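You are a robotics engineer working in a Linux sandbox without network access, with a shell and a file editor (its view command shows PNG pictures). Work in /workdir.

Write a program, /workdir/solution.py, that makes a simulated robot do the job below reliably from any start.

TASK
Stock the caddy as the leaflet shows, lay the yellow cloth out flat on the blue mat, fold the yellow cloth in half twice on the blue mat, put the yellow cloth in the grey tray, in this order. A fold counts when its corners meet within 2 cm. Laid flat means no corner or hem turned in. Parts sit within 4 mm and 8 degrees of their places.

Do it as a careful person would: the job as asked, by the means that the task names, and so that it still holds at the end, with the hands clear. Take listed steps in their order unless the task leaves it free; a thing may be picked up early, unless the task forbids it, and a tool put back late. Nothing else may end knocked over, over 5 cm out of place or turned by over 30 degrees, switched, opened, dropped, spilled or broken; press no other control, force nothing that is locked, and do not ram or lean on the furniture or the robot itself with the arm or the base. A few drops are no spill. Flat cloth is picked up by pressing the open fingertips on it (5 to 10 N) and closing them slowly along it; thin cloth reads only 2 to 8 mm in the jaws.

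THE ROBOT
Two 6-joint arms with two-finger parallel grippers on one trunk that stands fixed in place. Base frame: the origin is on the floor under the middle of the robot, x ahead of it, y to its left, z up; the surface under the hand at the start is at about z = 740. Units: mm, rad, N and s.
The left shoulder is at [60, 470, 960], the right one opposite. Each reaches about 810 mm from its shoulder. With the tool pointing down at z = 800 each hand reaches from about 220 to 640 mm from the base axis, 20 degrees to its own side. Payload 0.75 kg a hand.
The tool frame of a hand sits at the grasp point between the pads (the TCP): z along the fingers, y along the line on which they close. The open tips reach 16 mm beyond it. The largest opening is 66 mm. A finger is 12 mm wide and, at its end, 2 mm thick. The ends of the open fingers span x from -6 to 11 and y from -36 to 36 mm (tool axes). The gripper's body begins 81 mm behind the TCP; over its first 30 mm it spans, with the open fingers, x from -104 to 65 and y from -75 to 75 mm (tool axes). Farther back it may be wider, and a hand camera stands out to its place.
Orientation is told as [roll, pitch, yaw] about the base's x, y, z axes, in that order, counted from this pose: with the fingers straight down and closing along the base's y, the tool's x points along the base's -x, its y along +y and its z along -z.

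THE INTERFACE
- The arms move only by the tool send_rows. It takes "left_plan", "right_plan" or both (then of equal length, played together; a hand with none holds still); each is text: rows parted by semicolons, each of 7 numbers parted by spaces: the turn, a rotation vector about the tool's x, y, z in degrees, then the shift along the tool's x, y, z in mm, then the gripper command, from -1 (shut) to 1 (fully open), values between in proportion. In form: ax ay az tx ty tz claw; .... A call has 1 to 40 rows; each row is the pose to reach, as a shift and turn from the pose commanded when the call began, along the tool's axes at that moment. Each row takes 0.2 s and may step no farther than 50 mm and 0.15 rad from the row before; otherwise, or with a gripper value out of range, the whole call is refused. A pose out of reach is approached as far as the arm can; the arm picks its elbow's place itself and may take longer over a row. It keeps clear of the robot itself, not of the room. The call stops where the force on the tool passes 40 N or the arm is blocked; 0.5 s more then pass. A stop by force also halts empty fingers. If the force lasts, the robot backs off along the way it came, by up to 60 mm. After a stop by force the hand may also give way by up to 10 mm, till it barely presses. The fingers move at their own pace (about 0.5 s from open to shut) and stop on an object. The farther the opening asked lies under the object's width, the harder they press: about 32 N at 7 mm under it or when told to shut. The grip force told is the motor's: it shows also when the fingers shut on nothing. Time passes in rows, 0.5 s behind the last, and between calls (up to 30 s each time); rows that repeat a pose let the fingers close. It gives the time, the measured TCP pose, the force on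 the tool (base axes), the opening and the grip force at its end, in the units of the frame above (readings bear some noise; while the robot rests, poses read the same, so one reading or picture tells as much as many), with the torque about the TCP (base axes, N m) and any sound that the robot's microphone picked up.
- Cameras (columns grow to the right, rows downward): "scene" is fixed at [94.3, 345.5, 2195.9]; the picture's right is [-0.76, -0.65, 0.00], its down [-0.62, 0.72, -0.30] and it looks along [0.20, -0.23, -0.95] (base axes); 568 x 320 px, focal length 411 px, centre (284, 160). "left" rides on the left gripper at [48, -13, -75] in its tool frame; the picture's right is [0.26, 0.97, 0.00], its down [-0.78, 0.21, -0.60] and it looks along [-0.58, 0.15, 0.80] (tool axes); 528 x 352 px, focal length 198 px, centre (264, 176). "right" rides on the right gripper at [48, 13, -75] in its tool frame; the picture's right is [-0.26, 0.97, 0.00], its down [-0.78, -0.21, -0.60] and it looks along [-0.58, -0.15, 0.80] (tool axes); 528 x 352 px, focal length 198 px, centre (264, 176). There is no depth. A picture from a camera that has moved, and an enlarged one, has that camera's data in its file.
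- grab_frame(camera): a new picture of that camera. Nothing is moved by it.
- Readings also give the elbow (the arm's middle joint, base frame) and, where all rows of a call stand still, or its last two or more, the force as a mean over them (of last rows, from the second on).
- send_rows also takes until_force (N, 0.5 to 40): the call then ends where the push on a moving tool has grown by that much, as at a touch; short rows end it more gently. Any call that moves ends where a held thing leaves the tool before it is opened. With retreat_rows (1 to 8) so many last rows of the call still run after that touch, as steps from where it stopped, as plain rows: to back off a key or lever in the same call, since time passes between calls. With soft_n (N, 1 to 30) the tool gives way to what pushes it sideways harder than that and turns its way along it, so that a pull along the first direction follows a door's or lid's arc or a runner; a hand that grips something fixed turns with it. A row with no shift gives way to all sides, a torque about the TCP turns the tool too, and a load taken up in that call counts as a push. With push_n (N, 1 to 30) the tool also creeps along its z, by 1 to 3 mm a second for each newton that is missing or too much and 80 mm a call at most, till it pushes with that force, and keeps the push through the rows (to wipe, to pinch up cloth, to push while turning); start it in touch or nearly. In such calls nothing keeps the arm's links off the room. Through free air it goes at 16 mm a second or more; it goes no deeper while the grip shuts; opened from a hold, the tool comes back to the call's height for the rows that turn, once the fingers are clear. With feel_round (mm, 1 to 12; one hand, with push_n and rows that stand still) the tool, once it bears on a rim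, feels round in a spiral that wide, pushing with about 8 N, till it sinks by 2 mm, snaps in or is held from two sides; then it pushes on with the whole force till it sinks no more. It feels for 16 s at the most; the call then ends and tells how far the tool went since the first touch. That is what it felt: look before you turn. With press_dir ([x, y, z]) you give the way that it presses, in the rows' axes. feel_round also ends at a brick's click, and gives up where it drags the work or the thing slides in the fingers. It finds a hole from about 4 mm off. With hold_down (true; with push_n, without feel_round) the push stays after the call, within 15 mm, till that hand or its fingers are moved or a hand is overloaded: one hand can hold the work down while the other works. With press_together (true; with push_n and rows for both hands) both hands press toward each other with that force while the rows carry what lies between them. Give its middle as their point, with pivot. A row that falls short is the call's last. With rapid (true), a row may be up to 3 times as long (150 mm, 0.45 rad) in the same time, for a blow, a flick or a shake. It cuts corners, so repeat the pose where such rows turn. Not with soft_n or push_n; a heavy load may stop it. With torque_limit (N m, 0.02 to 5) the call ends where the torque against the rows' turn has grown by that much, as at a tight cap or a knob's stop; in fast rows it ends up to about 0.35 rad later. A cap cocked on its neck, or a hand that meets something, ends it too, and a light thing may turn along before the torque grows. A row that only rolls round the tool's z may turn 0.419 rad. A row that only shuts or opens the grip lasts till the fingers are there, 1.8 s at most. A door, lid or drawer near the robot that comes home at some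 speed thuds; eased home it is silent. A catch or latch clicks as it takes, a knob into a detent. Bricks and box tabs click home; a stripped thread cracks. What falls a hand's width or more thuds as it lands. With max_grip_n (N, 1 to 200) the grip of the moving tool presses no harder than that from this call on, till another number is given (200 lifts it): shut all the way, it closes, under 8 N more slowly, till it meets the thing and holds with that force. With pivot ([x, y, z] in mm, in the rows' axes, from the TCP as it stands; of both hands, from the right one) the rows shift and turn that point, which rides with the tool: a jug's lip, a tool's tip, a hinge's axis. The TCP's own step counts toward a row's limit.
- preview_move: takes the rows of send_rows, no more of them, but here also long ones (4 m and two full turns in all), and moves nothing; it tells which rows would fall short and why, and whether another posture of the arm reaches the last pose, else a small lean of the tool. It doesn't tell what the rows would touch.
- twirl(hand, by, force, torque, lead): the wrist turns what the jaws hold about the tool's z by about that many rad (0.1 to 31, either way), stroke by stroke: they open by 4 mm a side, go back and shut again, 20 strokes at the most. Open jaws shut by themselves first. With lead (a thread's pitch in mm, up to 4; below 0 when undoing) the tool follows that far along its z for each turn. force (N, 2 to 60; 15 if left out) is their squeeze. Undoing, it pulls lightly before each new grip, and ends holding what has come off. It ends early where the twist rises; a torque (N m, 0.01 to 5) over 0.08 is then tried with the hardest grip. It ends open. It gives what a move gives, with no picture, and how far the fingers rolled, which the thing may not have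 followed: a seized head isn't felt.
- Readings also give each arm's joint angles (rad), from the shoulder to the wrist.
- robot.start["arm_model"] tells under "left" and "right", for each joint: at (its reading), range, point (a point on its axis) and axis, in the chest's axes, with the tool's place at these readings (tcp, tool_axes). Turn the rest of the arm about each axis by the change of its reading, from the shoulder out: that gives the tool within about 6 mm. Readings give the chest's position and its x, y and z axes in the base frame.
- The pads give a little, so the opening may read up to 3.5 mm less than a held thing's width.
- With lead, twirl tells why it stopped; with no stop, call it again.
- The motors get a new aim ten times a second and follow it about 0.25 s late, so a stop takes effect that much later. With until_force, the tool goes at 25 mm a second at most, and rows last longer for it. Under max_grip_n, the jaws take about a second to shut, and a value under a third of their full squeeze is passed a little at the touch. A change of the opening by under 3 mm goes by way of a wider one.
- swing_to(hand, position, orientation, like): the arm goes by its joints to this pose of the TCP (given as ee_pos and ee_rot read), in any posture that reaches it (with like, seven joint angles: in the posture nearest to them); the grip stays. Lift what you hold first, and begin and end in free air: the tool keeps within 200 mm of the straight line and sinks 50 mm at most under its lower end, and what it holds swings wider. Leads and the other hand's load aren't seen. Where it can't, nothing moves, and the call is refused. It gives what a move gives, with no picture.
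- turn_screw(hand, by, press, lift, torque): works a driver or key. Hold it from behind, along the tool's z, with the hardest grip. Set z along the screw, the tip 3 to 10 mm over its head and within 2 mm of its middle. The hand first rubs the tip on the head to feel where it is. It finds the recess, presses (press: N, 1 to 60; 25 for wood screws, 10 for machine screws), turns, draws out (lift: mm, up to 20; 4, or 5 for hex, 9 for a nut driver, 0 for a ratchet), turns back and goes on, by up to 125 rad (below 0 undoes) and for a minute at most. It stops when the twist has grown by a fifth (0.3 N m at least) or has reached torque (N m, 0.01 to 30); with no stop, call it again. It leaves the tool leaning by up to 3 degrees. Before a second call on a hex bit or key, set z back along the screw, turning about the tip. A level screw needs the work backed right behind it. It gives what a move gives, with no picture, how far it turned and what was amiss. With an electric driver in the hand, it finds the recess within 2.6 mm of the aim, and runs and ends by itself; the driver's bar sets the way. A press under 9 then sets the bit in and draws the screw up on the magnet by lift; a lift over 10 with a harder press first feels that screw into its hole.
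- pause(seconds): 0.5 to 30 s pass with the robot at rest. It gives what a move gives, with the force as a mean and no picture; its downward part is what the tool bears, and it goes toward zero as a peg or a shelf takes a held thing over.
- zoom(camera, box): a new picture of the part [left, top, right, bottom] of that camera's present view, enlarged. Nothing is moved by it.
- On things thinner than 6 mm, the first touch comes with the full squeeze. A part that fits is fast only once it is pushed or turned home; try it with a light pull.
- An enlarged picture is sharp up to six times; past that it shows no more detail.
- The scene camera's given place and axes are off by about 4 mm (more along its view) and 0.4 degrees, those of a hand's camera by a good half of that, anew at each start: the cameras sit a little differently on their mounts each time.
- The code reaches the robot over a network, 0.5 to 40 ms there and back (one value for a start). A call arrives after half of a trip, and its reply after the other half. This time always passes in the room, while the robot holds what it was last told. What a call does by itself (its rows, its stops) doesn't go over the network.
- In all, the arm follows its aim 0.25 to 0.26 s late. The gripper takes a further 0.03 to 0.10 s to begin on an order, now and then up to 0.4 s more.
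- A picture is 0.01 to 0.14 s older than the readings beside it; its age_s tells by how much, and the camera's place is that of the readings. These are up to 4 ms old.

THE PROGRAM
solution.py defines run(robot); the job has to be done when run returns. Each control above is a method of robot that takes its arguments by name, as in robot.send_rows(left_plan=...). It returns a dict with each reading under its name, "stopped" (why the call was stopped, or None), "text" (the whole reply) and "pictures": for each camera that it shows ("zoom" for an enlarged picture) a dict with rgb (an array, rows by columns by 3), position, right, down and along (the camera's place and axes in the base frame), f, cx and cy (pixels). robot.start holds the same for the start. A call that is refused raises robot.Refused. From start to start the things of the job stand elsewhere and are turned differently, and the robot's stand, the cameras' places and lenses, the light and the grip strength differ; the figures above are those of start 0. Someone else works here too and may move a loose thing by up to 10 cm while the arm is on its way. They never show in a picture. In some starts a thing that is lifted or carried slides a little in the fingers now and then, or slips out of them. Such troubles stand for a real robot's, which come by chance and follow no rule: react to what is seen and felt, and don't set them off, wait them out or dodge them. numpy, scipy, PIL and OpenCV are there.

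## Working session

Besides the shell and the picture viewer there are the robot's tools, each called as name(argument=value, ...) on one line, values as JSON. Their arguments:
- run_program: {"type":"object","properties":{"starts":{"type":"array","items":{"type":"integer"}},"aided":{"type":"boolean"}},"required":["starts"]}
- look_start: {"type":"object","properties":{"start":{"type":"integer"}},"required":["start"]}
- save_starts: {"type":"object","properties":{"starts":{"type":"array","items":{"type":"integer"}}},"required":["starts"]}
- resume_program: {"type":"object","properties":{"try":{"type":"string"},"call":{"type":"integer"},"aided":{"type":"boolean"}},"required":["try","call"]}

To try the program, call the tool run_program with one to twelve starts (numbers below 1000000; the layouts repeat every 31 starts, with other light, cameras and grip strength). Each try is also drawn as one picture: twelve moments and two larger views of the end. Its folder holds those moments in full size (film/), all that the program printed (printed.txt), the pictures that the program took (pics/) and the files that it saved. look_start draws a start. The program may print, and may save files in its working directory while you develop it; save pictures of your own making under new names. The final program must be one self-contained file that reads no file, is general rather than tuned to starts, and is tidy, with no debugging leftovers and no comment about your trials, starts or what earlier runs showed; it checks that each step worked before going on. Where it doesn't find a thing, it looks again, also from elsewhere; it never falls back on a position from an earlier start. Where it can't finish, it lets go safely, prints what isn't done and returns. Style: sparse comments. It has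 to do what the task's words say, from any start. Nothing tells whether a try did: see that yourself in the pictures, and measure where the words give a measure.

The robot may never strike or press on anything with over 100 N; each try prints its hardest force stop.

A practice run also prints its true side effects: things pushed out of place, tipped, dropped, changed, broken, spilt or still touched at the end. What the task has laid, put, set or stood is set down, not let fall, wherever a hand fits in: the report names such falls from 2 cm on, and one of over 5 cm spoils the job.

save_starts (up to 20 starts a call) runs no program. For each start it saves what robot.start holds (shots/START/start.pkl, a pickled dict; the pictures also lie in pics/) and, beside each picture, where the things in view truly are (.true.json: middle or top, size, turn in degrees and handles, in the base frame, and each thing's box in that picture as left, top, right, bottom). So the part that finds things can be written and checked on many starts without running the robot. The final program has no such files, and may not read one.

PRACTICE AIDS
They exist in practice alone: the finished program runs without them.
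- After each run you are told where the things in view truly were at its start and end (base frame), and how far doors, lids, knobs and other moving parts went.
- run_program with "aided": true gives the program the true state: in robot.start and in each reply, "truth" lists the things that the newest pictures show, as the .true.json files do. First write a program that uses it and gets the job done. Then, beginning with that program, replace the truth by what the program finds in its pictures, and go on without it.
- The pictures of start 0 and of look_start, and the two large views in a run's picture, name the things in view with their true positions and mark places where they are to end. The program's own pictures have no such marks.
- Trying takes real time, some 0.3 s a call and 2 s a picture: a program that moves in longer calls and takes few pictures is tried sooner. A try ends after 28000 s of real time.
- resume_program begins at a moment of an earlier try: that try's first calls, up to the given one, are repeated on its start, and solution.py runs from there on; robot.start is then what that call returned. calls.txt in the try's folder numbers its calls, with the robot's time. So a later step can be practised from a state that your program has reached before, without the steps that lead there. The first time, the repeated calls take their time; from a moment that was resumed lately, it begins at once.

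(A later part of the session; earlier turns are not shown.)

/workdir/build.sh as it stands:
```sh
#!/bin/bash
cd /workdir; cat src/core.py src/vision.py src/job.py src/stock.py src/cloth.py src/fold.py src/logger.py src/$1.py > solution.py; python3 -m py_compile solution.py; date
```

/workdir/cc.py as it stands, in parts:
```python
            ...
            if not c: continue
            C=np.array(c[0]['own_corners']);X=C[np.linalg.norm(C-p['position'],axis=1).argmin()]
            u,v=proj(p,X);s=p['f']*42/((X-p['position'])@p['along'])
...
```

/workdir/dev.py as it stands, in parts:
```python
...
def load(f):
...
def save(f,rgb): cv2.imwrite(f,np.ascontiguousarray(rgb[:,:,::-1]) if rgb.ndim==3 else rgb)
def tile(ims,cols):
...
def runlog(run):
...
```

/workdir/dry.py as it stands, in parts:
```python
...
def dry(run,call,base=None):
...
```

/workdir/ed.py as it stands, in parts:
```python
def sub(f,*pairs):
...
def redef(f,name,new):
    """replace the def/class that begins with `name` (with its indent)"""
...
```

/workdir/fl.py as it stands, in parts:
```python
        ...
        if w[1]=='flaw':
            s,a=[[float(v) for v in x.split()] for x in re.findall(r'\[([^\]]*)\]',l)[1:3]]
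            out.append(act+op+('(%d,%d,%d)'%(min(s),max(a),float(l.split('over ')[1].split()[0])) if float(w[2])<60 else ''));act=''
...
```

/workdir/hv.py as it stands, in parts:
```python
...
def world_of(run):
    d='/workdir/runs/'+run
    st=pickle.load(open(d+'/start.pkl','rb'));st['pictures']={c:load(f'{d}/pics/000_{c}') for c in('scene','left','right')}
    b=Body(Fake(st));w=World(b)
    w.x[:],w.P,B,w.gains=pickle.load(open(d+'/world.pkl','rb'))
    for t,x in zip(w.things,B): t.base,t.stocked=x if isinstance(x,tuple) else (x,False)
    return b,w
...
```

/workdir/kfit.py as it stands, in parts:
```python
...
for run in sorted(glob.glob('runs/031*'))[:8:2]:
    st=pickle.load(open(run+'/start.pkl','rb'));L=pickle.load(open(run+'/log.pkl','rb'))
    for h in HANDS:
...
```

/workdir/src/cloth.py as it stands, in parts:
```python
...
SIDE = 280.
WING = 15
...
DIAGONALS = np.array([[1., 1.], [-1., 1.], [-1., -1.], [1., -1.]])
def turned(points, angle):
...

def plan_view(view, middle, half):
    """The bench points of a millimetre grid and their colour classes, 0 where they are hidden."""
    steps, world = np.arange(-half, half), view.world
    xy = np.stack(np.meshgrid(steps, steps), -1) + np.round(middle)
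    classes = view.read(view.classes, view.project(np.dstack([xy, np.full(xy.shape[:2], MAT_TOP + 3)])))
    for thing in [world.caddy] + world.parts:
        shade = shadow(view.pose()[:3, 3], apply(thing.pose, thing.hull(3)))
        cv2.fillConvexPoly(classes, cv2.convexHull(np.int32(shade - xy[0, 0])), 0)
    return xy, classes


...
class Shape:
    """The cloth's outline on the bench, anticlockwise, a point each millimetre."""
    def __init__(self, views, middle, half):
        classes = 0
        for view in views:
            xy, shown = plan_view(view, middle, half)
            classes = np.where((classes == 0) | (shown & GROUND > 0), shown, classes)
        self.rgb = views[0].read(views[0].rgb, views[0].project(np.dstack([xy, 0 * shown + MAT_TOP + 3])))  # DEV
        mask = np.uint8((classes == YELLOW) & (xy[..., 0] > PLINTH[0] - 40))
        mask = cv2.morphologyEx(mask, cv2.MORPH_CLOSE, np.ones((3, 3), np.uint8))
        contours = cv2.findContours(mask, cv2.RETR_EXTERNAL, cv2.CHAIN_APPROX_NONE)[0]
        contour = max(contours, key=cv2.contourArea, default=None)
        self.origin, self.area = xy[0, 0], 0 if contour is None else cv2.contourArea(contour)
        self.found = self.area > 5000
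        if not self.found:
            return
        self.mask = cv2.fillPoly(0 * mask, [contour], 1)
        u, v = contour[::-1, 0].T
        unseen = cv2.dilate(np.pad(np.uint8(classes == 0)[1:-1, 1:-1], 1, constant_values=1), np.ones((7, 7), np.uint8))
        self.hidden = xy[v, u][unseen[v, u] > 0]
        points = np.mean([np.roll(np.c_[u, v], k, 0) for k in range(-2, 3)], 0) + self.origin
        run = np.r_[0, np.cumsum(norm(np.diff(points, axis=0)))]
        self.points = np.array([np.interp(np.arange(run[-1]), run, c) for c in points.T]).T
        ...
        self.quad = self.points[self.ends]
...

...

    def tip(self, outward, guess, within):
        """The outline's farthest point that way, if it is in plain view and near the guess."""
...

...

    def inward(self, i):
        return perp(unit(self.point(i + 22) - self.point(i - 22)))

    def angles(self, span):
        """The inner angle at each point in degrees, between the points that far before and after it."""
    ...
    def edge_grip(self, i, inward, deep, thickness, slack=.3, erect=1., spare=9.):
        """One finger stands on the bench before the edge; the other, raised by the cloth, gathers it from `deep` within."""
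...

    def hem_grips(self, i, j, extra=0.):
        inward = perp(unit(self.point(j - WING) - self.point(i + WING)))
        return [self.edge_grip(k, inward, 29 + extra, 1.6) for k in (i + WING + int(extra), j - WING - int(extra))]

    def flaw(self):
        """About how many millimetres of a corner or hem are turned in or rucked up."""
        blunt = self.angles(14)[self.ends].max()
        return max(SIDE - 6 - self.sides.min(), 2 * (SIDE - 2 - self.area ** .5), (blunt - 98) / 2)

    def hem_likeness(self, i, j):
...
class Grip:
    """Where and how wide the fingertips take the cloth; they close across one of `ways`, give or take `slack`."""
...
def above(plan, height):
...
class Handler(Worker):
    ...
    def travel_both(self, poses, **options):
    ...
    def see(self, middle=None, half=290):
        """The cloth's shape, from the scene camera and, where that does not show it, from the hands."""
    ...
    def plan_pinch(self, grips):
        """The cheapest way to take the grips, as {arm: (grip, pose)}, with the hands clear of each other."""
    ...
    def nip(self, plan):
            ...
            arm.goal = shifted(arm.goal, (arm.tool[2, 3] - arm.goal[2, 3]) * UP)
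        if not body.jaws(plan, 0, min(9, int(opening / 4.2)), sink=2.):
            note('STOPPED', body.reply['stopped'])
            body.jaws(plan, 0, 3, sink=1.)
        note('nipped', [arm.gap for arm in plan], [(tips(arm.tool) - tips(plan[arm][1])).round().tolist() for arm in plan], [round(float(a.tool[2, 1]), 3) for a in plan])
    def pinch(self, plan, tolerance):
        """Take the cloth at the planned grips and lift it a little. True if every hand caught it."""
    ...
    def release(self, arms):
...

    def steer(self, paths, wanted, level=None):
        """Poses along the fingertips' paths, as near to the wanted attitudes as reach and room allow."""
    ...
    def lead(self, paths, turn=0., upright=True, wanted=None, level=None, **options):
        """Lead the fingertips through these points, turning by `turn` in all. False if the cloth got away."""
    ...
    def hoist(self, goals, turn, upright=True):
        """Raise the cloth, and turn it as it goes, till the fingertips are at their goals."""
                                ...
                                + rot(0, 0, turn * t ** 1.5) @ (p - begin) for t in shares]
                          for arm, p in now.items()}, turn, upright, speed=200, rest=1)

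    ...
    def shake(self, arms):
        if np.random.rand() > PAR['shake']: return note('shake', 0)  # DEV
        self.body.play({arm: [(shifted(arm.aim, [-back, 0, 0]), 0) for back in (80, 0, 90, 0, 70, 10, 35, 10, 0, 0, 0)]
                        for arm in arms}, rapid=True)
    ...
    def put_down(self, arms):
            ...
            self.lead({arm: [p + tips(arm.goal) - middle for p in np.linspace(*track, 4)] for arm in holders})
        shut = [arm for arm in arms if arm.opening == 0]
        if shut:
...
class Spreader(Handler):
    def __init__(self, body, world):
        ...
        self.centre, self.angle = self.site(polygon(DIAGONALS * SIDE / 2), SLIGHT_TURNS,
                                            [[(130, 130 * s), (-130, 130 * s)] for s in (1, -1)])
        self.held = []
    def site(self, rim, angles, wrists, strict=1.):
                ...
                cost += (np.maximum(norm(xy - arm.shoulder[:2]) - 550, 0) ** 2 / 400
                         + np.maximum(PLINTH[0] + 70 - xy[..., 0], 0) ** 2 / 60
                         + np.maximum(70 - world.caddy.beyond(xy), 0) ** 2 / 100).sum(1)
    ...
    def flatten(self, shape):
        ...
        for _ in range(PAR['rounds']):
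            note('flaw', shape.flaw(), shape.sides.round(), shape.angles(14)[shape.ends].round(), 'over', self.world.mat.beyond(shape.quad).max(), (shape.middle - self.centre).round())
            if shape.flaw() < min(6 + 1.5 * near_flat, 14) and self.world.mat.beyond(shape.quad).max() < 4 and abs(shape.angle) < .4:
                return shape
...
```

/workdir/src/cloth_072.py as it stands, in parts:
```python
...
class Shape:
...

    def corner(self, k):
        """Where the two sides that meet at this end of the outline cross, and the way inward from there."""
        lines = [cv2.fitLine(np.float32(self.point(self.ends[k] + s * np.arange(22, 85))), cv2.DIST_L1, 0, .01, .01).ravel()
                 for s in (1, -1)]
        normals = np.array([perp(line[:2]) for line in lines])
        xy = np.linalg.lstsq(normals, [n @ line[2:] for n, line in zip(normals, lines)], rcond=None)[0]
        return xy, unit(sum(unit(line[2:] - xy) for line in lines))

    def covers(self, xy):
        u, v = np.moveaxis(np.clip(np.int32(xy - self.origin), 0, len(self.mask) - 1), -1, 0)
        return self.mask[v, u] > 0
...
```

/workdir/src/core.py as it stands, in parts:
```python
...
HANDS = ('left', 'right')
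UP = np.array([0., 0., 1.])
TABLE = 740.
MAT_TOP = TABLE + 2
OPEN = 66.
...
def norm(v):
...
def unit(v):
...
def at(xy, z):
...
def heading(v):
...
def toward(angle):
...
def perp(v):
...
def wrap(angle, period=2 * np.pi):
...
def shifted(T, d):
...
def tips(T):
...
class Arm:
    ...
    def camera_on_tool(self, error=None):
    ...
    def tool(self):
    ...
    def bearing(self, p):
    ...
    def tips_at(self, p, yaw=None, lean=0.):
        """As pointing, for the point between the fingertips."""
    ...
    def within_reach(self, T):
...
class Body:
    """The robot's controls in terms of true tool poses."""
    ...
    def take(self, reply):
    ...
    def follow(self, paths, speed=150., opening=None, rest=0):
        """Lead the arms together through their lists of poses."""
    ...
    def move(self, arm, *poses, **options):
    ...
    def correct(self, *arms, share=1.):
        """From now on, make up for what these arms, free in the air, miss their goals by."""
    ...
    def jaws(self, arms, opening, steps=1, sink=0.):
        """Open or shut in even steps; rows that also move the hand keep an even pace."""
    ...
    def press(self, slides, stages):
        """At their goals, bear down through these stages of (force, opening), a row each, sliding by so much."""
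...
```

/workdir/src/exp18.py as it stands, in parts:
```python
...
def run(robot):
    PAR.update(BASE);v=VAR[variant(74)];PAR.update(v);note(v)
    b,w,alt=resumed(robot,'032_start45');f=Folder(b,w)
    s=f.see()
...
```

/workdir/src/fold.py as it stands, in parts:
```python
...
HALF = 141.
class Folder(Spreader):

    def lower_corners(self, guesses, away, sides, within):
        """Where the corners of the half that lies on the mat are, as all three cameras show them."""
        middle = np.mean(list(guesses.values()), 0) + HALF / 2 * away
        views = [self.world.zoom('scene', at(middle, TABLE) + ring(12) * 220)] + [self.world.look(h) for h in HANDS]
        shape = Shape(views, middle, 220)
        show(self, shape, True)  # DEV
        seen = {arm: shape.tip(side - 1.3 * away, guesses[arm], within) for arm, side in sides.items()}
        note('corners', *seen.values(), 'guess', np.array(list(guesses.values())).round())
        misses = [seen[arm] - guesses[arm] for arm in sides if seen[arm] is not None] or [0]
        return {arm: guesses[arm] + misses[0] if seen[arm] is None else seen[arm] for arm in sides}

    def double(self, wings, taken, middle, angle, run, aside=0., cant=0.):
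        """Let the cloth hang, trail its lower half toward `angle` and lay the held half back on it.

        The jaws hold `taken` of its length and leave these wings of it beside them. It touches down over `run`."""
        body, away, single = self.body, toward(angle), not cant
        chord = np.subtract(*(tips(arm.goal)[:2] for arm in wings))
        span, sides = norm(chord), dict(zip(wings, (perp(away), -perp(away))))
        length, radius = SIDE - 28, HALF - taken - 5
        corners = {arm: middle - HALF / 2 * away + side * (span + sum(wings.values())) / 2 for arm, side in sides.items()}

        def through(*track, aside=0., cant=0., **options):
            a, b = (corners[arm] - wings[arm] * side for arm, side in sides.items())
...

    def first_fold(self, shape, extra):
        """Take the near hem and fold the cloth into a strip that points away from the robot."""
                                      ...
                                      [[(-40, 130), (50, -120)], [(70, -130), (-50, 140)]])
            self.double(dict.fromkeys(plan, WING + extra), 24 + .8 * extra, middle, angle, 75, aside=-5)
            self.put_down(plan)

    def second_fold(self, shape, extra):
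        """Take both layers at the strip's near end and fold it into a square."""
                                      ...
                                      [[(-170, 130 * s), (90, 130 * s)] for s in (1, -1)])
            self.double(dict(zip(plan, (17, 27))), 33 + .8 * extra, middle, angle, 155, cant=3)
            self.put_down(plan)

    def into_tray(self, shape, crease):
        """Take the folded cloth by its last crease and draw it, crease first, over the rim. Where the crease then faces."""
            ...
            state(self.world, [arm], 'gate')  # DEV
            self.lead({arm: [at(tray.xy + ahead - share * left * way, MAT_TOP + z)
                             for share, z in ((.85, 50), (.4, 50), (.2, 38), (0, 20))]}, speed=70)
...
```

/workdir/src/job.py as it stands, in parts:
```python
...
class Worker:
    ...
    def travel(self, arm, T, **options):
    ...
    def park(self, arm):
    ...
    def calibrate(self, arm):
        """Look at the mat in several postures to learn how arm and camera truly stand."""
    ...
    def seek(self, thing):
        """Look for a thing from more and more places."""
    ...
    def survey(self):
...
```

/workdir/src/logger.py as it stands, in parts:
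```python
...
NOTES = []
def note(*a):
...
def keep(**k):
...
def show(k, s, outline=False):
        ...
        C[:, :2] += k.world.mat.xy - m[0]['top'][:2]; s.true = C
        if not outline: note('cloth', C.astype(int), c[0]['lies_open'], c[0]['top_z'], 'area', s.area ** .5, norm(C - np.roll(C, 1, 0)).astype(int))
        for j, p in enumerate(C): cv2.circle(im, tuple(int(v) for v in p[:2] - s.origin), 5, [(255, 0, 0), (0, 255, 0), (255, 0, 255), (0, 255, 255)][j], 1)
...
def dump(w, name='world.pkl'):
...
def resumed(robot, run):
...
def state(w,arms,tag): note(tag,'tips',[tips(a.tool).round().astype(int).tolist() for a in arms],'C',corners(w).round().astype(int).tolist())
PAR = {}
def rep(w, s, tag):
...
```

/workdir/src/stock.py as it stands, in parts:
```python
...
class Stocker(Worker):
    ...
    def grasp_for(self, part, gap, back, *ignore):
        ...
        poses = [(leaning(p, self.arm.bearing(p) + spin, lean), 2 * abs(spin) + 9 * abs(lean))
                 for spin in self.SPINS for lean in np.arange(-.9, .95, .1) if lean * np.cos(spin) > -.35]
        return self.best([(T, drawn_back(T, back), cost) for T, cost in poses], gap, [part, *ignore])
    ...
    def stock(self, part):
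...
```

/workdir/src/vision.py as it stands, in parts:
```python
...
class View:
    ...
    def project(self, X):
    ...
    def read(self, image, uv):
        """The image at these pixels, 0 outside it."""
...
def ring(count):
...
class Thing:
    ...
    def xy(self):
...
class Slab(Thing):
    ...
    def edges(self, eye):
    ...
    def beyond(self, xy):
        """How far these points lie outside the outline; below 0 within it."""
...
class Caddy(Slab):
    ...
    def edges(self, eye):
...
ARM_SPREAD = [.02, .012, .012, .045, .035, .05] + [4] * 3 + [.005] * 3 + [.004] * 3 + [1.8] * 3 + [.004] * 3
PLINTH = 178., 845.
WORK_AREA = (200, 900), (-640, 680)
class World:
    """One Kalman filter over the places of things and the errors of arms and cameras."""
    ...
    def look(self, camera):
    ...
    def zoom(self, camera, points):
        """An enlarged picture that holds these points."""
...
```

```bash
cd /workdir && cp src/fold.py src/fold_076.py && cp src/cloth.py src/cloth_076.py && python3 - <<'P'
from ed import *
sub('stock',"for lean in np.arange(-.9, .95, .1) if","for lean in np.arange(-.9, 1.25, .1) if")
sub('vision',"PLINTH = 178., 845.","PLINTH = 184., 850.")
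sub('cloth',"(xy[..., 0] > PLINTH[0] - 40)","(xy[..., 0] > PLINTH[0] - 46)",
"PLINTH[0] + 70 - xy[..., 0], 0) ** 2 / 60","PLINTH[0] + 64 - xy[..., 0], 0) ** 2 / 60",
"[[(130, 130 * s), (-130, 130 * s)] for s in (1, -1)])","[[(130, 130 * s), (-165, 130 * s)] for s in (1, -1)])")
redef('cloth','    def tip(','''
    def facing(self, outward):
        """The outline's points in plain view that lie on the side that faces this way."""
        points = self.points[self.inward(np.arange(len(self.points)), 8) @ outward < -.9]
        if len(self.hidden) and len(points):
            points = points[cKDTree(self.hidden).query(points)[0] > 5]
        return points[points @ outward > (self.points @ outward).max() - 45]

    def recess(self, k):
        """How far a corner falls short of the point where its two sides would meet."""
        i, along = self.ends[k], np.arange(25, 110)
        (p, u), (q, v) = line_through(self.point(i - along)), line_through(self.point(i + along))
        if abs(u @ v) > .6:
            return 99.
        return norm(self.points - p - u * ((q - p) @ perp(v)) / (u @ perp(v))).min()
''')
redef('cloth','    def inward(','''
    def inward(self, i, span=22):
        return turned(unit(self.point(i + span) - self.point(i - span)), np.pi / 2)
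''')
redef('cloth','    def flaw(','''
    def flaw(self):
        """About how many millimetres of a corner or hem are turned in or rucked up."""
        return max((SIDE - 4 - self.sides.min()) / 2, 1.5 * (SIDE - 2 - self.area ** .5), *map(self.recess, range(4)))
''')
redef('cloth','    def hem_grips(','''
    def hem_grips(self, i, j, extra=0.):
        inward = perp(unit(self.point(j - WING) - self.point(i + WING)))
        if PAR['inner']: return [self.edge_grip(k, inward, 35 + extra, 0, spare=-4) for k in (i + WING + int(extra), j - WING - int(extra))]  # DEV
        return [self.edge_grip(k, inward, 29 + extra, 1.6) for k in (i + WING + int(extra), j - WING - int(extra))]
''')
sub('cloth','def plan_view(','''def line_through(points):
    """A point on the line that fits them, and its direction."""
    return cv2.fitLine(np.float32(points), cv2.DIST_L1, 0, .01, .01).reshape(2, 2).astype(float)[::-1]


def plan_view(''',
"shape.angles(14)[shape.ends].round(), 'over'","np.array([shape.recess(k) for k in range(4)]).round(), 'over'",
"min(6 + 1.5 * near_flat, 14)","min(7 + 2.5 * near_flat, 14)")
redef('fold','    def lower_corners(','''
    def lower_corners(self, guesses, away, sides, within):
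        """Where the corners of the half that lies on the mat are, by what all three cameras show of its edges."""
        middle = np.mean(list(guesses.values()), 0) + HALF / 2 * away
        views = [self.world.zoom('scene', at(middle, TABLE) + ring(12) * 220)] + [self.world.look(h) for h in HANDS]
        shape = Shape(views, middle, 220)
        show(self, shape, True)  # DEV
        if not shape.found or len(shape.facing(-away)) < 40:
            note('corners NONE')
            return guesses
        point, across = line_through(shape.facing(-away))
        places, misses = {}, {}
        for arm, side in sides.items():
            edge = shape.facing(side) - point
            edge, places[arm] = edge[abs(edge @ away - 45) < 40], (guesses[arm] - point) @ across
            if len(edge) > 15:
                misses[arm] = np.median(edge[(edge @ away).argsort()[:45]] @ across) - places[arm]
        usual = np.mean(list(misses.values()) or 0)
        seen = {arm: point + (places[arm] + misses.get(arm, usual)) * across for arm in sides}
        note('corners', np.array(list(seen.values())).round().tolist(), 'guess', np.array(list(guesses.values())).round(), len(shape.facing(-away)), [a.side for a in misses])
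        return seen if all(norm(seen[arm] - guesses[arm]) < within for arm in sides) else guesses
''')
redef('fold','    def double(','''
    def double(self, wings, lag, middle, angle, run, cant=0.):
        """Let the cloth hang, trail its lower half toward `angle` and lay the held half back on it.

        The jaws leave these wings of it beside them, and it touches down over `run`. Cloth that is
        lowered while it is carried on as far stays where it lands, and ends `lag` beyond that slope's foot."""
        body, away, single = self.body, toward(angle), not cant
        chord = np.subtract(*(tips(arm.goal)[:2] for arm in wings))
        span, sides, length = norm(chord), dict(zip(wings, (perp(away), -perp(away)))), SIDE - 28
        corners = {arm: middle - HALF / 2 * away + side * (span + sum(wings.values())) / 2 for arm, side in sides.items()}

        def through(*track, cant=0., **options):
            a, b = (corners[arm] - wings[arm] * side for arm, side in sides.items())
            across = unit(a - b)
            between = (a + b) / 2 if single else b + span / 2 * across
            return self.lead({arm: [at(between + s * span / 2 * across - on * perp(across), MAT_TOP + z - s * cant)
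                                    for on, z in track] for arm, s in zip(wings, (1, -1))}, upright=single, **options)

        if not (self.hoist(dict.fromkeys(wings, at(middle + (50 - run - HALF / 2) * away, MAT_TOP + length + 28)),
                           wrap(heading(perp(away)) - heading(chord)), single)
                and not state(self.world, wings, 'hang')  # DEV
                and through((58 - run, length + 12), (55, length - 28), (110, length - 80), cant=cant, speed=100)
                and through((160, 130), (HALF, 111), speed=100)):
            return
        for heights, within in (([80], 90), ([50, PAR['z']], 25)):
            state(self.world, wings, 'mid')  # DEV
            body.correct(*wings, share=.6)
            corners = self.lower_corners(corners, away, sides, within)
            if not through(*((max(z + lag, 23), z) for z in heights), level=-away, speed=80):
                return
        state(self.world, wings, 'end'); keep(end=([a.tool for a in wings], away, list(corners.values()), dict(PAR)))  # DEV
        return list(corners.values())
''')
sub('fold',"24 + .8 * extra, middle, angle, 75, aside=-5)","PAR['lag'] + .8 * extra, middle, angle, 75)",
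"(17, 27))), 33 + .8 * extra,","(17, 22))), PAR['lag'] + .8 * extra,",
"at(tray.xy + ahead - share * left * way, MAT_TOP + z)","at(tray.xy + ahead - (10 + share * (left - 10)) * way, MAT_TOP + z)")
sub('cloth',"turn, upright, speed=200, rest=1)","turn, upright, speed=200, rest=3)")
P
cat > src/exp20.py <<'P'
BASE=dict(slope=0.,z=28,shake=.65,rounds=9,inner=0,lag=4)
def closeups(f,s,ks):
    a=f.body.right
    for k in ks:
        p=s.quad[k];p=at(p-toward(a.bearing(p))*75,MAT_TOP+45)
        f.travel(a,a.tips_at(p),opening=OPEN);f.world.zoom('right',at(s.quad[k],MAT_TOP+5)+ring(8)*48);keep(close=(a.tool@a.camera_on_tool(),corners(f.world)))
@logged
def run(robot):
    PAR.update(BASE);np.random.seed(int(abs(robot.start['left_ee_pos'][0]*977+robot.start['right_ee_pos'][1]*131)));ch=np.random.choice
    b=Body(robot);w=World(b);k=Stocker(b,w)
    k.survey()
    for p in w.parts:
        note('=====',p.name,b.reply['time_s']);k.stock(p)
    k.park(b.left);k.calibrate(b.right);k.seek(w.tray);dump(w)
    f=Folder(b,w);s=f.see(w.mat.xy+[100,-200],380)
    for cycle in range(2):
        PAR.update(inner=ch([0,1]));note('===== flatten',b.reply['time_s'],PAR['inner'])
        s=f.flatten(s);rep(w,s,'flat')
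        for fn,tag,a,zs,lags,ks in ((f.first_fold,'fold1',250,[17,27],[0,6],[2,3]),(f.second_fold,'fold2',185,[27,35],[3,8],[2])):
            PAR.update(slope=ch([0,.25]),z=ch(zs),lag=ch(lags),inner=ch([0,1]));note('PAR',PAR['slope'],PAR['z'],PAR['lag'],PAR['inner'])
            for extra in (0,4):
                fn(s,extra);s=f.see();rep(w,s,tag)
                if s.area<a*a: break
            closeups(f,s,ks)
        f.held=[]
    f.into_tray(s,np.array([1,0]));s=f.see(w.tray.xy+[0,100]);rep(w,s,'tray');note('in',w.tray.beyond(s.points).max(),s.middle-w.tray.xy)
P
cat > t.py <<'P'
from dry import *
exec(open('src/exp20.py').read());PAR.update(BASE);Folder.unmoved=lambda *a:True
for run,call,fn,a in (('042_start45',5,'first_fold',[0]),('042_start45',26,'second_fold',[0]),('074_start45',52,'into_tray',[np.array([1,0])]),*[('032_start%d'%s,c,'flatten',[]) for s,c in ((36,210),(44,292))]):
    b,w=dry(run,call,'032_start45' if '45' in run else None);f=Folder(b,w);NOTES.clear();PAR.update(rounds=1,slope=.25,inner=1)
    s=f.see()
    try: getattr(f,fn)(s,*a)
    except Failed: pass
    print('---',run,fn,*[n[:130] for n in NOTES if any(k in n for k in('plan','corners','flaw'))],sep='\n')
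# real sightings
for run,calls in (('076_start65',(320,324,346)),('076_start70',(321,325,347)),('076_start68',(343,369))):
    L=runlog('runs/'+run)
    for c in calls:
        while L[c-1].get('args',{}).get('camera')!='right': c+=1
        b,w=dry(run,c);f=Folder(b,w);NOTES.clear()
        b.robot.zoom=b.robot.grab_frame=lambda camera,box=None:dict(pictures=dict.fromkeys((camera,'zoom'),load(L[c-3+['scene','left','right'].index(camera)]['file'])))
        t=[tips(a.tool)[:2] for a in f.arms];one=norm(t[0]-t[1])>170;away=np.array([0,1.] if one else [1.,0]);sides=dict(zip(f.arms,(perp(away),-perp(away))))
        f.lower_corners({a:p-120*away+15*sides[a] for a,p in zip(f.arms,t)},away,sides,90);print(run,c,NOTES[-1])
for s in (62,63,65,66,67,68,69,70,71):
    run='076_start%d'%s;out=[]
    for l in open(f'runs/{run}/notes.txt'):
        x=l.split()
        if len(x)>2 and x[1]=='flaw' and float(x[2])<60:
            L=runlog('runs/'+run);c=int(x[0][1:-1])
            while L[c-1].get('args',{}).get('camera')!='scene': c-=1
            b,w=dry(run,c);S=Shape([w.look('scene')],w.mat.xy,290);out.append('%d%s'%(S.flaw(),[int(S.recess(k)+.5) for k in range(4)]))
    print(s,' '.join(out).replace(', ',','))
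P
python3 t.py; python3 fl.py 076 | sed 's/([^)]*)//g'
```

```text
---
042_start45
first_fold
[0] plan 6.06 [('left', [259.0, 92.0], 17, 17, 31), ('right', [279.0, -159.0], 0, 11, 31)]
[0] corners [[261.0, -178.0], [522.0, -147.0]] guess [[ 256. -104.] [ 538. -104.]] 263 ['left', 'right']
[0] corners [[264.0, -172.0], [522.0, -151.0]] guess [[ 261. -178.] [ 522. -147.]] 91 ['left', 'right']
---
042_start45
second_fold
[0] plan 16.54 [('left', [284.0, 29.0], 0, 23, 47), ('right', [280.0, -63.0], 0, 6, 47)]
[0] corners [[271.0, 48.0], [264.0, -90.0]] guess [[345.  56.] [345. -75.]] 130 ['left', 'right']
[0] corners [[271.0, 43.0], [264.0, -90.0]] guess [[271.  48.] [264. -90.]] 131 ['left', 'right']
---
074_start45
into_tray
---
032_start36
flatten
[0] flaw 200.60 [ 99. 275.  57. 262.] [ 1.  7. 99. 99.] over 56.96 [ 30. -86.]
[0] plan 6.20 [('left', [393.0, 29.0], -88, 0, 30), ('right', [491.0, -221.0], -17, 22, 30)]
---
032_start44
flatten
[0] flaw 152.97 [  4. 399.   4. 398.] [99. 99. 99. 99.] over 19.82 [90. 26.]
[0] plan 5.40 [('left', [589.0, 228.0], 0, 11, 30), ('right', [447.0, 49.0], -88, 22, 30)]
076_start65 320 [0] corners [[279.0, -125.0], [558.0, -96.0]] guess [[261. -81.] [546. -83.]] 89 ['left', 'right']
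076_start65 324 [0] corners [[282.0, -116.0], [563.0, -112.0]] guess [[ 289. -155.] [ 571. -151.]] 124 ['left', 'right']
076_start65 346 [0] corners [[314.0, 41.0], [329.0, -93.0]] guess [[364.  64.] [363. -68.]] 122 ['left', 'right']
076_start70 321 [0] corners [[276.0, -111.0], [555.0, -112.0]] guess [[259. -81.] [541. -86.]] 131 ['left', 'right']
076_start70 325 [0] corners [[281.0, -106.0], [560.0, -118.0]] guess [[ 284. -143.] [ 563. -140.]] 114 ['left', 'right']
076_start70 347 [0] corners [[333.0, 62.0], [332.0, -79.0]] guess [[369.  67.] [367. -64.]] 126 ['left', 'right']
076_start68 344 [0] corners [[254.0, -104.0], [534.0, -97.0]] guess [[261. -73.] [538. -86.]] 85 ['left', 'right']
076_start68 369 [0] corners [[349.0, 35.0], [354.0, -70.0]] guess [[367.  44.] [368. -60.]] 122 ['left']
62 18[3,5,2,18] 17[2,7,5,15] 24[0,4,5,24] 17[5,10,4,18] 15[8,6,2,16] 15[4,12,2,15]
63 17[1,4,18,2] 11[10,5,11,2] 10[5,5,11,1] 14[4,1,14,4] 13[2,1,14,1] 16[4,2,16,3] 15[0,2,16,2] 15[3,3,15,3]
65 17[1,4,2,16] 6[2,1,7,5] 4[4,2,5,0]
66 14[14,0,3,5] 14[14,4,12,5] 8[8,1,9,6] 11[8,11,9,4] 9[2,9,5,3] 10[6,10,10,4] 10[11,9,5,3] 11[8,12,7,2]
67 30[8,9,2,7] 31[15,7,32,1] 18[13,5,10,1] 25[15,6,25,2] 11[8,3,7,2] 22[11,3,22,1] 21[6,3,21,2]
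68 14[1,9,1,0] 7[6,4,8,4] 7[3,6,8,5] 11[1,7,6,11] 13[2,14,4,12] 9[1,4,4,10]
69 8[1,1,5,9] 13[14,4,3,6] 12[13,3,6,5] 11[12,1,5,5] 11[11,1,9,6] 12[12,2,10,4] 9[9,1,7,4] 8[7,1,8,7]
70 12[4,1,8,4] 5[3,0,5,1] 8[6,4,8,4] 6[3,4,6,1]
71 15[2,4,1,0] 14[8,4,2,0] 4[5,3,3,4] 17[18,3,2,4] 18[18,5,3,6] 15[15,6,2,6] 15[16,4,5,6] 15[15,4,2,6]
62 .27 T.29 !M.30 c.41 C.42 h.90 H.90 H.88 H.94 H.96 H.95
63 .28 t.28 C.57 H.92 H.96 H.96 H.97 H.99 H.97 H.94 H.95
64 
65 .25 T.32 c.40 C.54 H.88 h.97 H.98
66 .27 T.40 C.58 h.94 H.95 H.98 h.97 H.97 H.96 H.99 H.97
67 .26 T.39 !M.42 H.81 h.85 H.90 H.97 h.97 H.97 H.98 h.98
68 .31 T.39 H.85 h.90 h.96 H.97 H.98 h.96 H.99
69 .27 t.31 C.53 h.94 H.97 H.97 H.97 H.97 H.98 H.98 H.98
70 .27 T.32 C.54 h.90 H.97 H.97 H.94
71 .28 T.42 H.47 H.91 H.94 H.97 h.98 H.98 h.98 H.96 H.98
```

```bash
cd /workdir && python3 - <<'P'
from ed import *
sub('cloth',"body.jaws(plan, 0, min(9,","body.jaws(plan, PAR.get('shut', 0), min(9,","body.jaws(plan, 0, 3, sink=1.)","body.jaws(plan, PAR.get('shut', 0), 3, sink=1.)",
"if arm.opening == 0]","if arm.opening < 3]","[-back, 0, 0]), 0) for","[-back, 0, 0]), arm.opening) for")
P
cat > src/exp21.py <<'P'
BASE=dict(slope=0.,z=28,shake=.65,rounds=9,inner=0,lag=4)
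@logged
def run(robot):
    PAR.update(BASE)
    b,w,alt=resumed(robot,'032_start45');f=Folder(b,w)
    s=f.see()
    for hem,off,shut,hold in ((1,0,0,0),(3,0,.5,40),(1,70,0,40),(1,0,0,0),(1,0,0,40)):
        PAR['shut']=shut
        plan=f.plan_pinch(s.hem_grips(s.ends[hem]+off,s.ends[(hem+1)%4]-off))
        if not plan: note('noplan');continue
        if f.pinch(plan,20):
            state(w,plan,'up');note('gaps',[a.gap for a in plan],b.reply['left_gripper_force'],b.reply['right_gripper_force'])
            for _ in range(hold//20): robot.pause(seconds=20)
            f.release(plan)
        s=f.see();note('=====',hem,off,shut,hold,np.array([s.recess(k) for k in range(4)]))
P
sed -i 's/^PLINTH = 184., 850./PLINTH = 184., 850./' src/vision.py; ./build.sh exp21
```

```text
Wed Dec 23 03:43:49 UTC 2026
```

resume_program(try="032_start45", call=276, aided=true)

```text
start 45: the program ran to its end; ended at 560 s after 48 calls; force stops 1, the hardest at 40 N; side effects: none; picture: runs/077_start45/film.png
truly, at the start (base frame, mm): cleaning caddy middle [335.0, 417.0, 757.0], turned 80.0 degrees; alcohol dispenser middle [383.0, 232.0, 789.0], turned -150.0 degrees; flux remover can middle [557.0, 330.0, 802.0], turned -53.0 degrees; lacquer bottle middle [452.0, 410.0, 786.0], turned -99.0 degrees; swab tube middle [566.0, 34.0, 794.0], turned 178.0 degrees; flux bottle middle [463.0, 266.0, 790.0], turned -80.0 degrees; solder tube middle [603.0, 207.0, 780.0], turned -58.0 degrees; yellow cloth middle [613.0, -384.0, 758.0], its own corners [[575.0, -414.0, 741.0], [633.0, -459.0, 743.0], [700.0, -308.0, 741.0], [555.0, -353.0, 746.0]], 27% lying open; blue mat top [425.0, -40.0, 742.0], turned -90.0 degrees; clean tray top [358.0,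 -375.0, 744.0], turned -90.0 degrees; grey tray middle [358.0, -375.0, 750.0], turned -90.0 degrees
truly, at the end (base frame, mm): cleaning caddy middle [335.0, 417.0, 757.0], turned 80.0 degrees; alcohol dispenser middle [299.0, 361.0, 794.0], turned -137.0 degrees; flux remover can middle [310.0, 429.0, 807.0], turned -107.0 degrees; lacquer bottle middle [318.0, 486.0, 791.0], turned 169.0 degrees; swab tube middle [360.0, 351.0, 797.0], turned 64.0 degrees; flux bottle middle [371.0, 417.0, 795.0], turned -62.0 degrees; solder tube middle [382.0, 476.0, 785.0], turned -45.0 degrees; yellow cloth middle [379.0, -29.0, 744.0], its own corners [[235.0, 104.0, 743.0], [256.0, -173.0, 748.0], [526.0, -158.0, 758.0], [501.0, 124.0, 743.0]], 95% lying open; blue mat top [425.0, -40.0, 742.0], turned -90.0 degrees; clean tray top [358.0, -375.0, 744.0], turned -90.0 degrees; grey tray middle [358.0, -375.0, 750.0], turned -90.0 degrees
```

```bash
cd /workdir && ./tt.sh 077 | cut -c1-170 | grep -v plan\ 
```

```text
[5] noplan
[13] nipped [2.0, 2.0] [[3.0, -2.0, 2.0], [-1.0, 2.0, -0.0]] [-0.039, 0.038]
[14] up tips [[511, 101, 776], [518, -139, 773]] C [[257, 112, 745], [280, -173, 747], [519, -136, 800], [509, 118, 773]]
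[14] gaps [2.0, 2.0] 26.20 25.80
[20] cloth [[ 265  111  745] [ 290 -173  747] [ 560 -149  762] [ 543  125  743]] 0.97 762.00 area 279.50 [278 286 271 276]
[20] ===== 3 0 0.50 40 [6.02 2.17 0.8  2.52]
[27] STOPPED stopped in row 4 (right hand): the force on the tool passed its limit at 40 N (the readings are from after the stop); the commanded pose is now the measured 
[28] nipped [2.0, 2.0] [[-4.0, 1.0, 2.0], [-3.0, 1.0, 0.0]] [0.029, -0.038]
[29] up tips [[273, 28, 766], [287, -88, 767]] C [[250, 106, 765], [265, -142, 748], [536, -154, 760], [519, 124, 743]]
[29] gaps [2.0, 2.0] 17.80 19.60
[35] cloth [[ 241  107  744] [ 261 -168  746] [ 537 -152  760] [ 517  124  743]] 0.95 760.00 area 276.61 [276 276 276 278]
[35] ===== 1 70 0 40 [5.17 1.32 0.43 3.79]
[43] nipped [2.0, 2.0] [[3.0, -2.0, 1.0], [0.0, -0.0, -0.0]] [0.045, -0.049]
[44] up tips [[259, 93, 769], [272, -153, 762]] C [[252, 107, 765], [272, -168, 766], [522, -159, 758], [497, 124, 743]]
[44] gaps [2.0, 2.0] 25.80 25.40
[48] cloth [[ 231  104  743] [ 252 -172  748] [ 522 -157  758] [ 497  124  743]] 0.95 758.00 area 275.42 [266 277 270 283]
[48] ===== 1 0 0 0 [6.05 4.23 5.56 3.61]
[48] noplan
```

View /workdir/v/a.png

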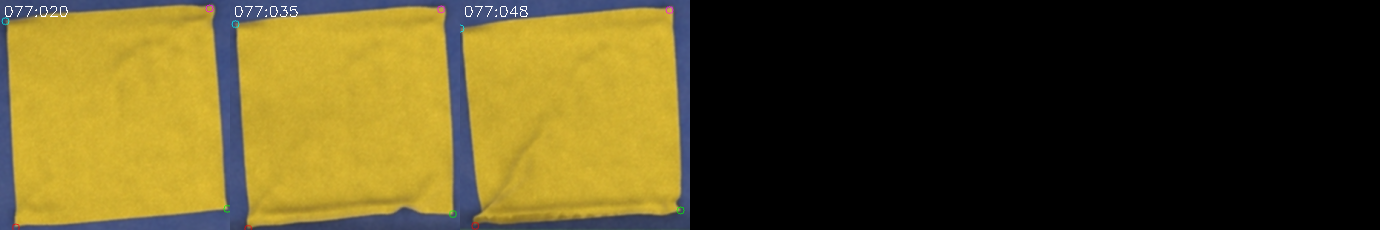

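```bash
cd /workdir; cat > cc2.py <<'P'
# cc2.py run:k[:n] ... : corner k through the flatten rounds, at full sharpness
from dry import *
import sys
ims=[]
for a in sys.argv[1:]:
    run,k=a.split(':')[:2];k=int(k);L=runlog('runs/'+run);row=[];held=[]
    for l in open(f'runs/{run}/notes.txt'):
        x=l.split()
        if len(x)>2 and x[1]=='plan': held=[np.array(h[1]) for h in eval(l[l.index('[(',3):])]
        if len(x)>2 and x[1]=='flaw' and float(x[2])<60 and len(row)<6:
            c0=c=int(x[0][1:-1])
            while L[c-1].get('args',{}).get('camera')!='scene': c-=1
            b,w=dry(run,c);v=w.look('scene');S=Shape([v],w.mat.xy,290);mid=S.quad[k]+unit(S.middle-S.quad[k])*22
            st=np.arange(-50,50,1/1.6);X,Y=np.meshgrid(mid[0]-st,mid[1]-st,indexing='ij')
            im=v.read(v.rgb,v.project(np.dstack([X,Y,0*X+MAT_TOP+2])));y=im[...,0]-im[...,2]>60;m=np.median(im[y],0);im[y]=m+(im[y]-m)*2
            im=np.clip(im,0,255).astype(np.uint8).copy()
            t=[t for t in L[c-1]['reply']['truth'] if t['name']=='yellow cloth'][0];m=[t for t in b.robot.start['truth'] if t['name']=='blue mat'][0]
            C=np.array(t['own_corners'])+at(w.mat.xy-m['top'][:2],0);j=norm(C[:,:2]-mid).argmin();p=(mid-C[j,:2]+50)*1.6
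            cv2.circle(im,(int(p[1]),int(p[0])),3,(255,0,0),1)
            cv2.putText(im,'%s c%d z%d r%d'%(run[-2:],j,C[j,2]-742,S.recess(k)),(2,12),0,.42,(255,255,255),1);row.append(im)
    ims+=row+[np.zeros((9,9,3),np.uint8)]*(-len(row)%6)
save('v/a.png',tile(ims,12))
P
python3 cc2.py 076_start62:3 076_start63:2 076_start65:3 076_start66:0 076_start67:2 076_start71:0 076_start69:0 076_start68:3
```

```text
(no output)
```

View /workdir/v/a.png

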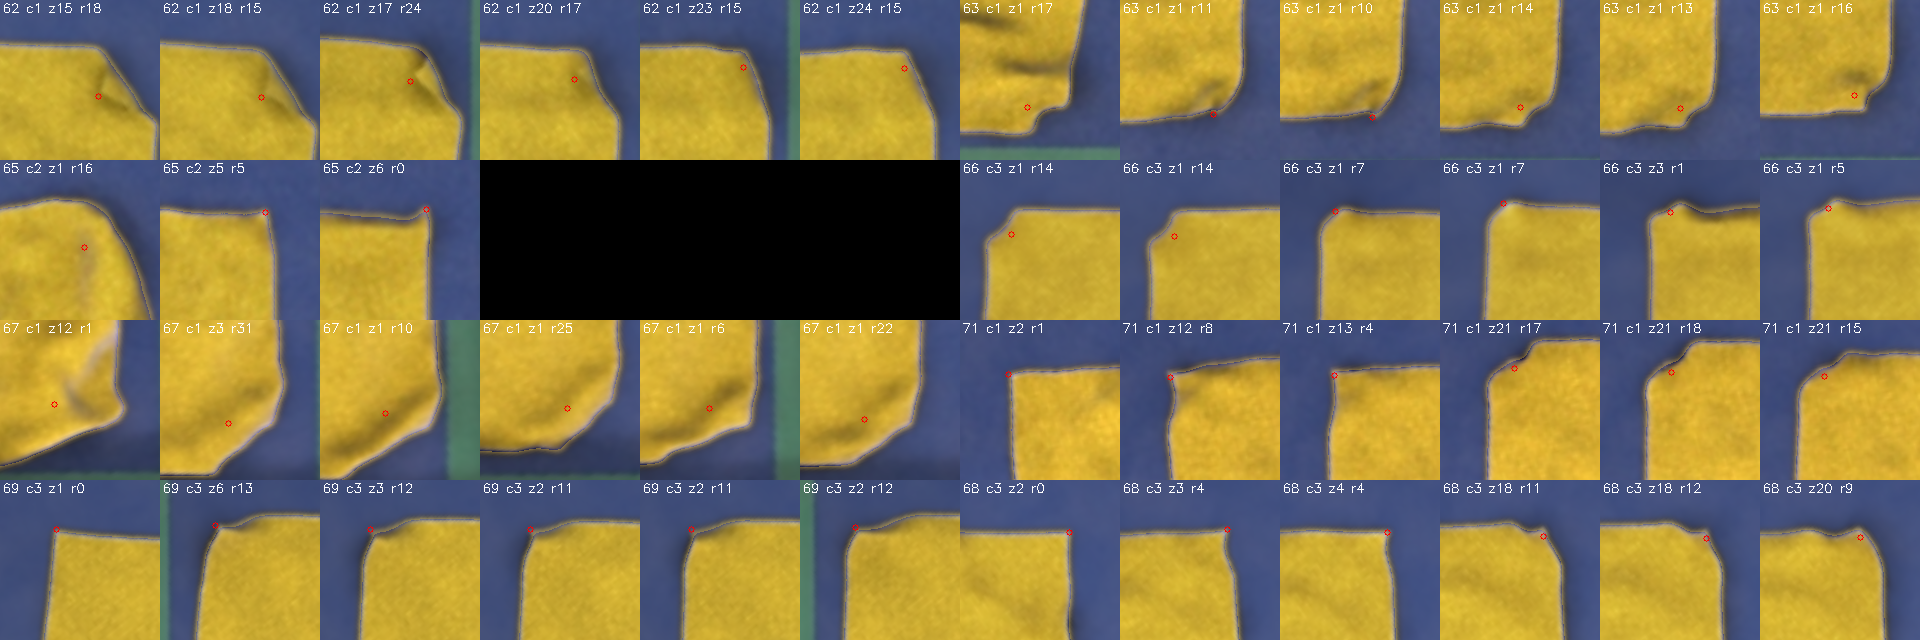

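```bash
cd /workdir && cat > pc.py <<'P'
# pc.py NNN: which true corner each pinch took (distance when hanging), and recess per true corner
from hv import *
import re
for d in sorted(glob.glob('runs/'+sys.argv[1]+'*')):
    if not os.path.exists(d+'/world.pkl'): continue
    b,w=world_of(d[5:]);L=pickle.load(open(d+'/log.pkl','rb'));m=[t for t in b.robot.start['truth'] if t['name']=='blue mat'][0];out=[]
    def C(c):
        for l in L[c::-1]:
            t=[t for t in l['reply'].get('truth',[]) if t['name']=='yellow cloth']
            if t: return np.array(t[0]['own_corners'])+at(w.mat.xy-m['top'][:2],0),t[0]['lies_open']
    for l in open(d+'/notes.txt'):
        x=l.split()
        if len(x)<3: continue
        if x[1]=='plan': P=eval(l[l.index('[(',3):])
        if x[1]=='=====' and x[2] in('flat','flatten'): out.append('|'+x[2][4:5]+(x[4] if len(x)==5 else ''))
        if x[1]=='MISSED': out.append('!')
        if x[1]=='DO':
            c=int(x[0][1:-1]);b.take(L[c]['reply']);X=C(c)[0];o=[]
            for p in P:
                D=norm(X-tips(b.arms[p[0]].tool));o.append('%s%d'%('abcd'[D.argmin()],D.min())+'*'*int(b.arms[p[0]].gap>3) if D.min()<70 else '-')
            out.append(x[2][0].upper()+'('+','.join(o)+')')
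        if x[1]=='flaw':
            X,op=C(int(x[0][1:-1])-1);o='%d'%(op*100)
            if op>.8 and len(sys.argv)>2:
                r=[float(v) for v in re.findall(r'\[([^\]]*)\]',l)[2].split()];k=((X-X.mean(0))[:,:2]@DIAGONALS.T).argmax(1)
                o+=''.join('%s%d%s'%('abcd'[j],r[k[j]],'^' if X[j,2]>750 else '_') for j in range(4) if r[k[j]]>6)
            out.append(o)
    print(d[-2:],' '.join(out[:99 if len(sys.argv)>2 else 11]))
P
python3 pc.py 076
```

```text
Traceback (most recent call last):
  File "/workdir/pc.py", line 19, in <module>
    for p in P:
             ^
NameError: name 'P' is not defined. Did you mean: 'UP'?
```

```bash
cd /workdir && python3 - <<'P'
s=open('pc.py').read()
s=s.replace("for p in P:","for p in [[h] for h in HANDS if b.arms[h].gap<20]:").replace("        if x[1]=='plan': P=eval(l[l.index('[(',3):])\n","")
open('pc.py','w').write(s)
P
python3 pc.py 076
```

```text
62 |t 27 T(a31) 28 ! 30 C(c22,a29) 41 C(c35,a20*) 42 H(d12,a19)
63 |t 28 T(a65) 28 C(c13,a15) 56 H(c20,b21) 92 H(d12,a7) 96 H(d8,a18)
65 |t 25 T(c14) 32 C(b22*,c23) 40 C(a16,c6) 54 H(a22,b16) 88 H(a26,b8)
66 |t 27 T(a41) 40 C(c50,a13) 57 H(c20,b15) 94 H(c15,b8) 95 H(d17,a14)
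67 |t 26 T(c46) 39 ! 42 H(d11,c28) 81 H(a15,b25) 85 H(d10,c49)
68 |t 31 T(c23) 39 H(a20,-) 85 H(b15,c20) 90 H(a15,d12) 96 H(b20,c17)
69 |t 27 T(c8) 31 C(a11*,c13) 53 H(a16,b14) 94 H(d8,c22) 97 H(a13,b10)
70 |t 27 T(c34*) 32 C(a10,c20) 54 H(a26,b11) 90 H(d20,c16) 97 H(a11,b16)
71 |t 28 T(a66*) 42 H(c58,a29) 47 H(c14,d15) 91 H(b13,a10) 94 H(c24,d7)
```

```bash
cd /workdir; python3 - <<'P'
from ed import *
sub('cloth','''    def steer(self''','''    def stroke(self, shape, corner, outward, deep):
        """Pin the cloth with one fingertip, that deep within a corner, while the other brushes out over it."""
        reach = min(deep + 8, OPEN)
        plan = self.plan_pinch([Grip(shape, corner + (reach / 2 - deep) * outward, [perp(outward)], reach, .3, PAR['tilt'] * reach * outward)])
        for arm, (_, T) in (plan or {}).items():
            slide = T[:3, 1] * np.sign(T[:2, 1] @ outward) * (reach / 2 - 2)
            self.travel_both({arm: shifted(T, 35 * UP - slide)}, opening=4)
            self.body.correct(arm)
            self.body.move(arm, shifted(T, 2 * UP - slide), speed=60)
            self.body.press({arm: 0 * UP}, [(PAR['force'], 4)])
            note('stroke', tips(arm.tool) - tips(arm.goal), arm.force)
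            self.body.press({arm: slide}, [(PAR['force'], opening) for opening in np.linspace(4, reach, 9)])
            note('stroked', tips(arm.tool) - tips(arm.goal), arm.force, arm.gap)
            self.body.move(arm, arm.within_reach(shifted(T, 40 * UP)), speed=90)

    def steer(self''')
redef('cloth','    def recess(','''
    def corner(self, k):
        """Where the two sides at a corner would meet."""
        i, along = self.ends[k], np.arange(30, 115)
        (p, u), (q, v) = line_through(self.point(i - along)), line_through(self.point(i + along))
        return p + u * ((q - p) @ perp(v)) / (u @ perp(v)) if abs(u @ v) < .6 else self.middle

    def recess(self, k):
        return norm(self.points - self.corner(k)).min()
''')
P
cat > src/exp21.py <<'P'
BASE=dict(slope=0.,z=28,shake=.65,rounds=9,inner=0,lag=4,tilt=.06,force=8)
@logged
def run(robot):
    PAR.update(BASE)
    b,w,alt=resumed(robot,'032_start45');f=Folder(b,w)
    s=f.see()
    for _ in range(2):
        plan=f.plan_pinch(s.hem_grips(s.ends[3],s.ends[0]))
        if f.pinch(plan,20):
            state(w,plan,'up');f.release(plan)
        s=f.see();note('=====',np.array([s.recess(k) for k in range(4)]))
    for k in (0,3): f.stroke(s,s.corner(k),unit(s.corner(k)-s.middle),45)
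    s=f.see();note('=====',np.array([s.recess(k) for k in range(4)]))
    PAR['inner']=1
    for iron in (1,0):
        plan=f.plan_pinch(s.hem_grips(s.ends[1],s.ends[2]))
        if plan and f.pinch(plan,20):
            state(w,plan,'up')
            if iron:
                b.follow(above(plan,2),speed=60);b.press(dict.fromkeys(plan,0*UP),[(8,0),(8,0)]+[(8,o) for o in (6,12,18,24,30)]);b.follow(above(plan,40),speed=90)
            else: f.release(plan)
        s=f.see();note('=====',iron,np.array([s.recess(k) for k in range(4)]))
P
./build.sh exp21
```

```text
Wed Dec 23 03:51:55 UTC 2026
```

resume_program(try="032_start45", call=276, aided=true)

```text
start 45: the program ran to its end; ended at 532 s after 69 calls; force stops 0; side effects: none; picture: runs/078_start45/film.png
truly, at the start (base frame, mm): cleaning caddy middle [335.0, 417.0, 757.0], turned 80.0 degrees; alcohol dispenser middle [383.0, 232.0, 789.0], turned -150.0 degrees; flux remover can middle [557.0, 330.0, 802.0], turned -53.0 degrees; lacquer bottle middle [452.0, 410.0, 786.0], turned -99.0 degrees; swab tube middle [566.0, 34.0, 794.0], turned 178.0 degrees; flux bottle middle [463.0, 266.0, 790.0], turned -80.0 degrees; solder tube middle [603.0, 207.0, 780.0], turned -58.0 degrees; yellow cloth middle [613.0, -384.0, 758.0], its own corners [[575.0, -414.0, 741.0], [633.0, -459.0, 743.0], [700.0, -308.0, 741.0], [555.0, -353.0, 746.0]], 27% lying open; blue mat top [425.0, -40.0, 742.0], turned -90.0 degrees; clean tray top [358.0, -375.0, 744.0], turned -90.0 degrees; grey tray middle [358.0, -375.0, 750.0], turned -90.0 degrees
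truly, at the end (base frame, mm): cleaning caddy middle [335.0, 417.0, 757.0], turned 80.0 degrees; alcohol dispenser middle [299.0, 361.0, 794.0], turned -137.0 degrees; flux remover can middle [310.0, 429.0, 807.0], turned -107.0 degrees; lacquer bottle middle [318.0, 486.0, 791.0], turned 169.0 degrees; swab tube middle [360.0, 351.0, 797.0], turned 64.0 degrees; flux bottle middle [371.0, 417.0, 795.0], turned -62.0 degrees; solder tube middle [382.0, 476.0, 785.0], turned -45.0 degrees; yellow cloth middle [417.0, -27.0, 743.0], its own corners [[263.0, 104.0, 744.0], [292.0, -172.0, 743.0], [568.0, -155.0, 754.0], [541.0, 123.0, 743.0]], 97% lying open; blue mat top [425.0, -40.0, 742.0], turned -90.0 degrees; clean tray top [358.0, -375.0, 744.0], turned -90.0 degrees; grey tray middle [358.0, -375.0, 750.0], turned -90.0 degrees
```

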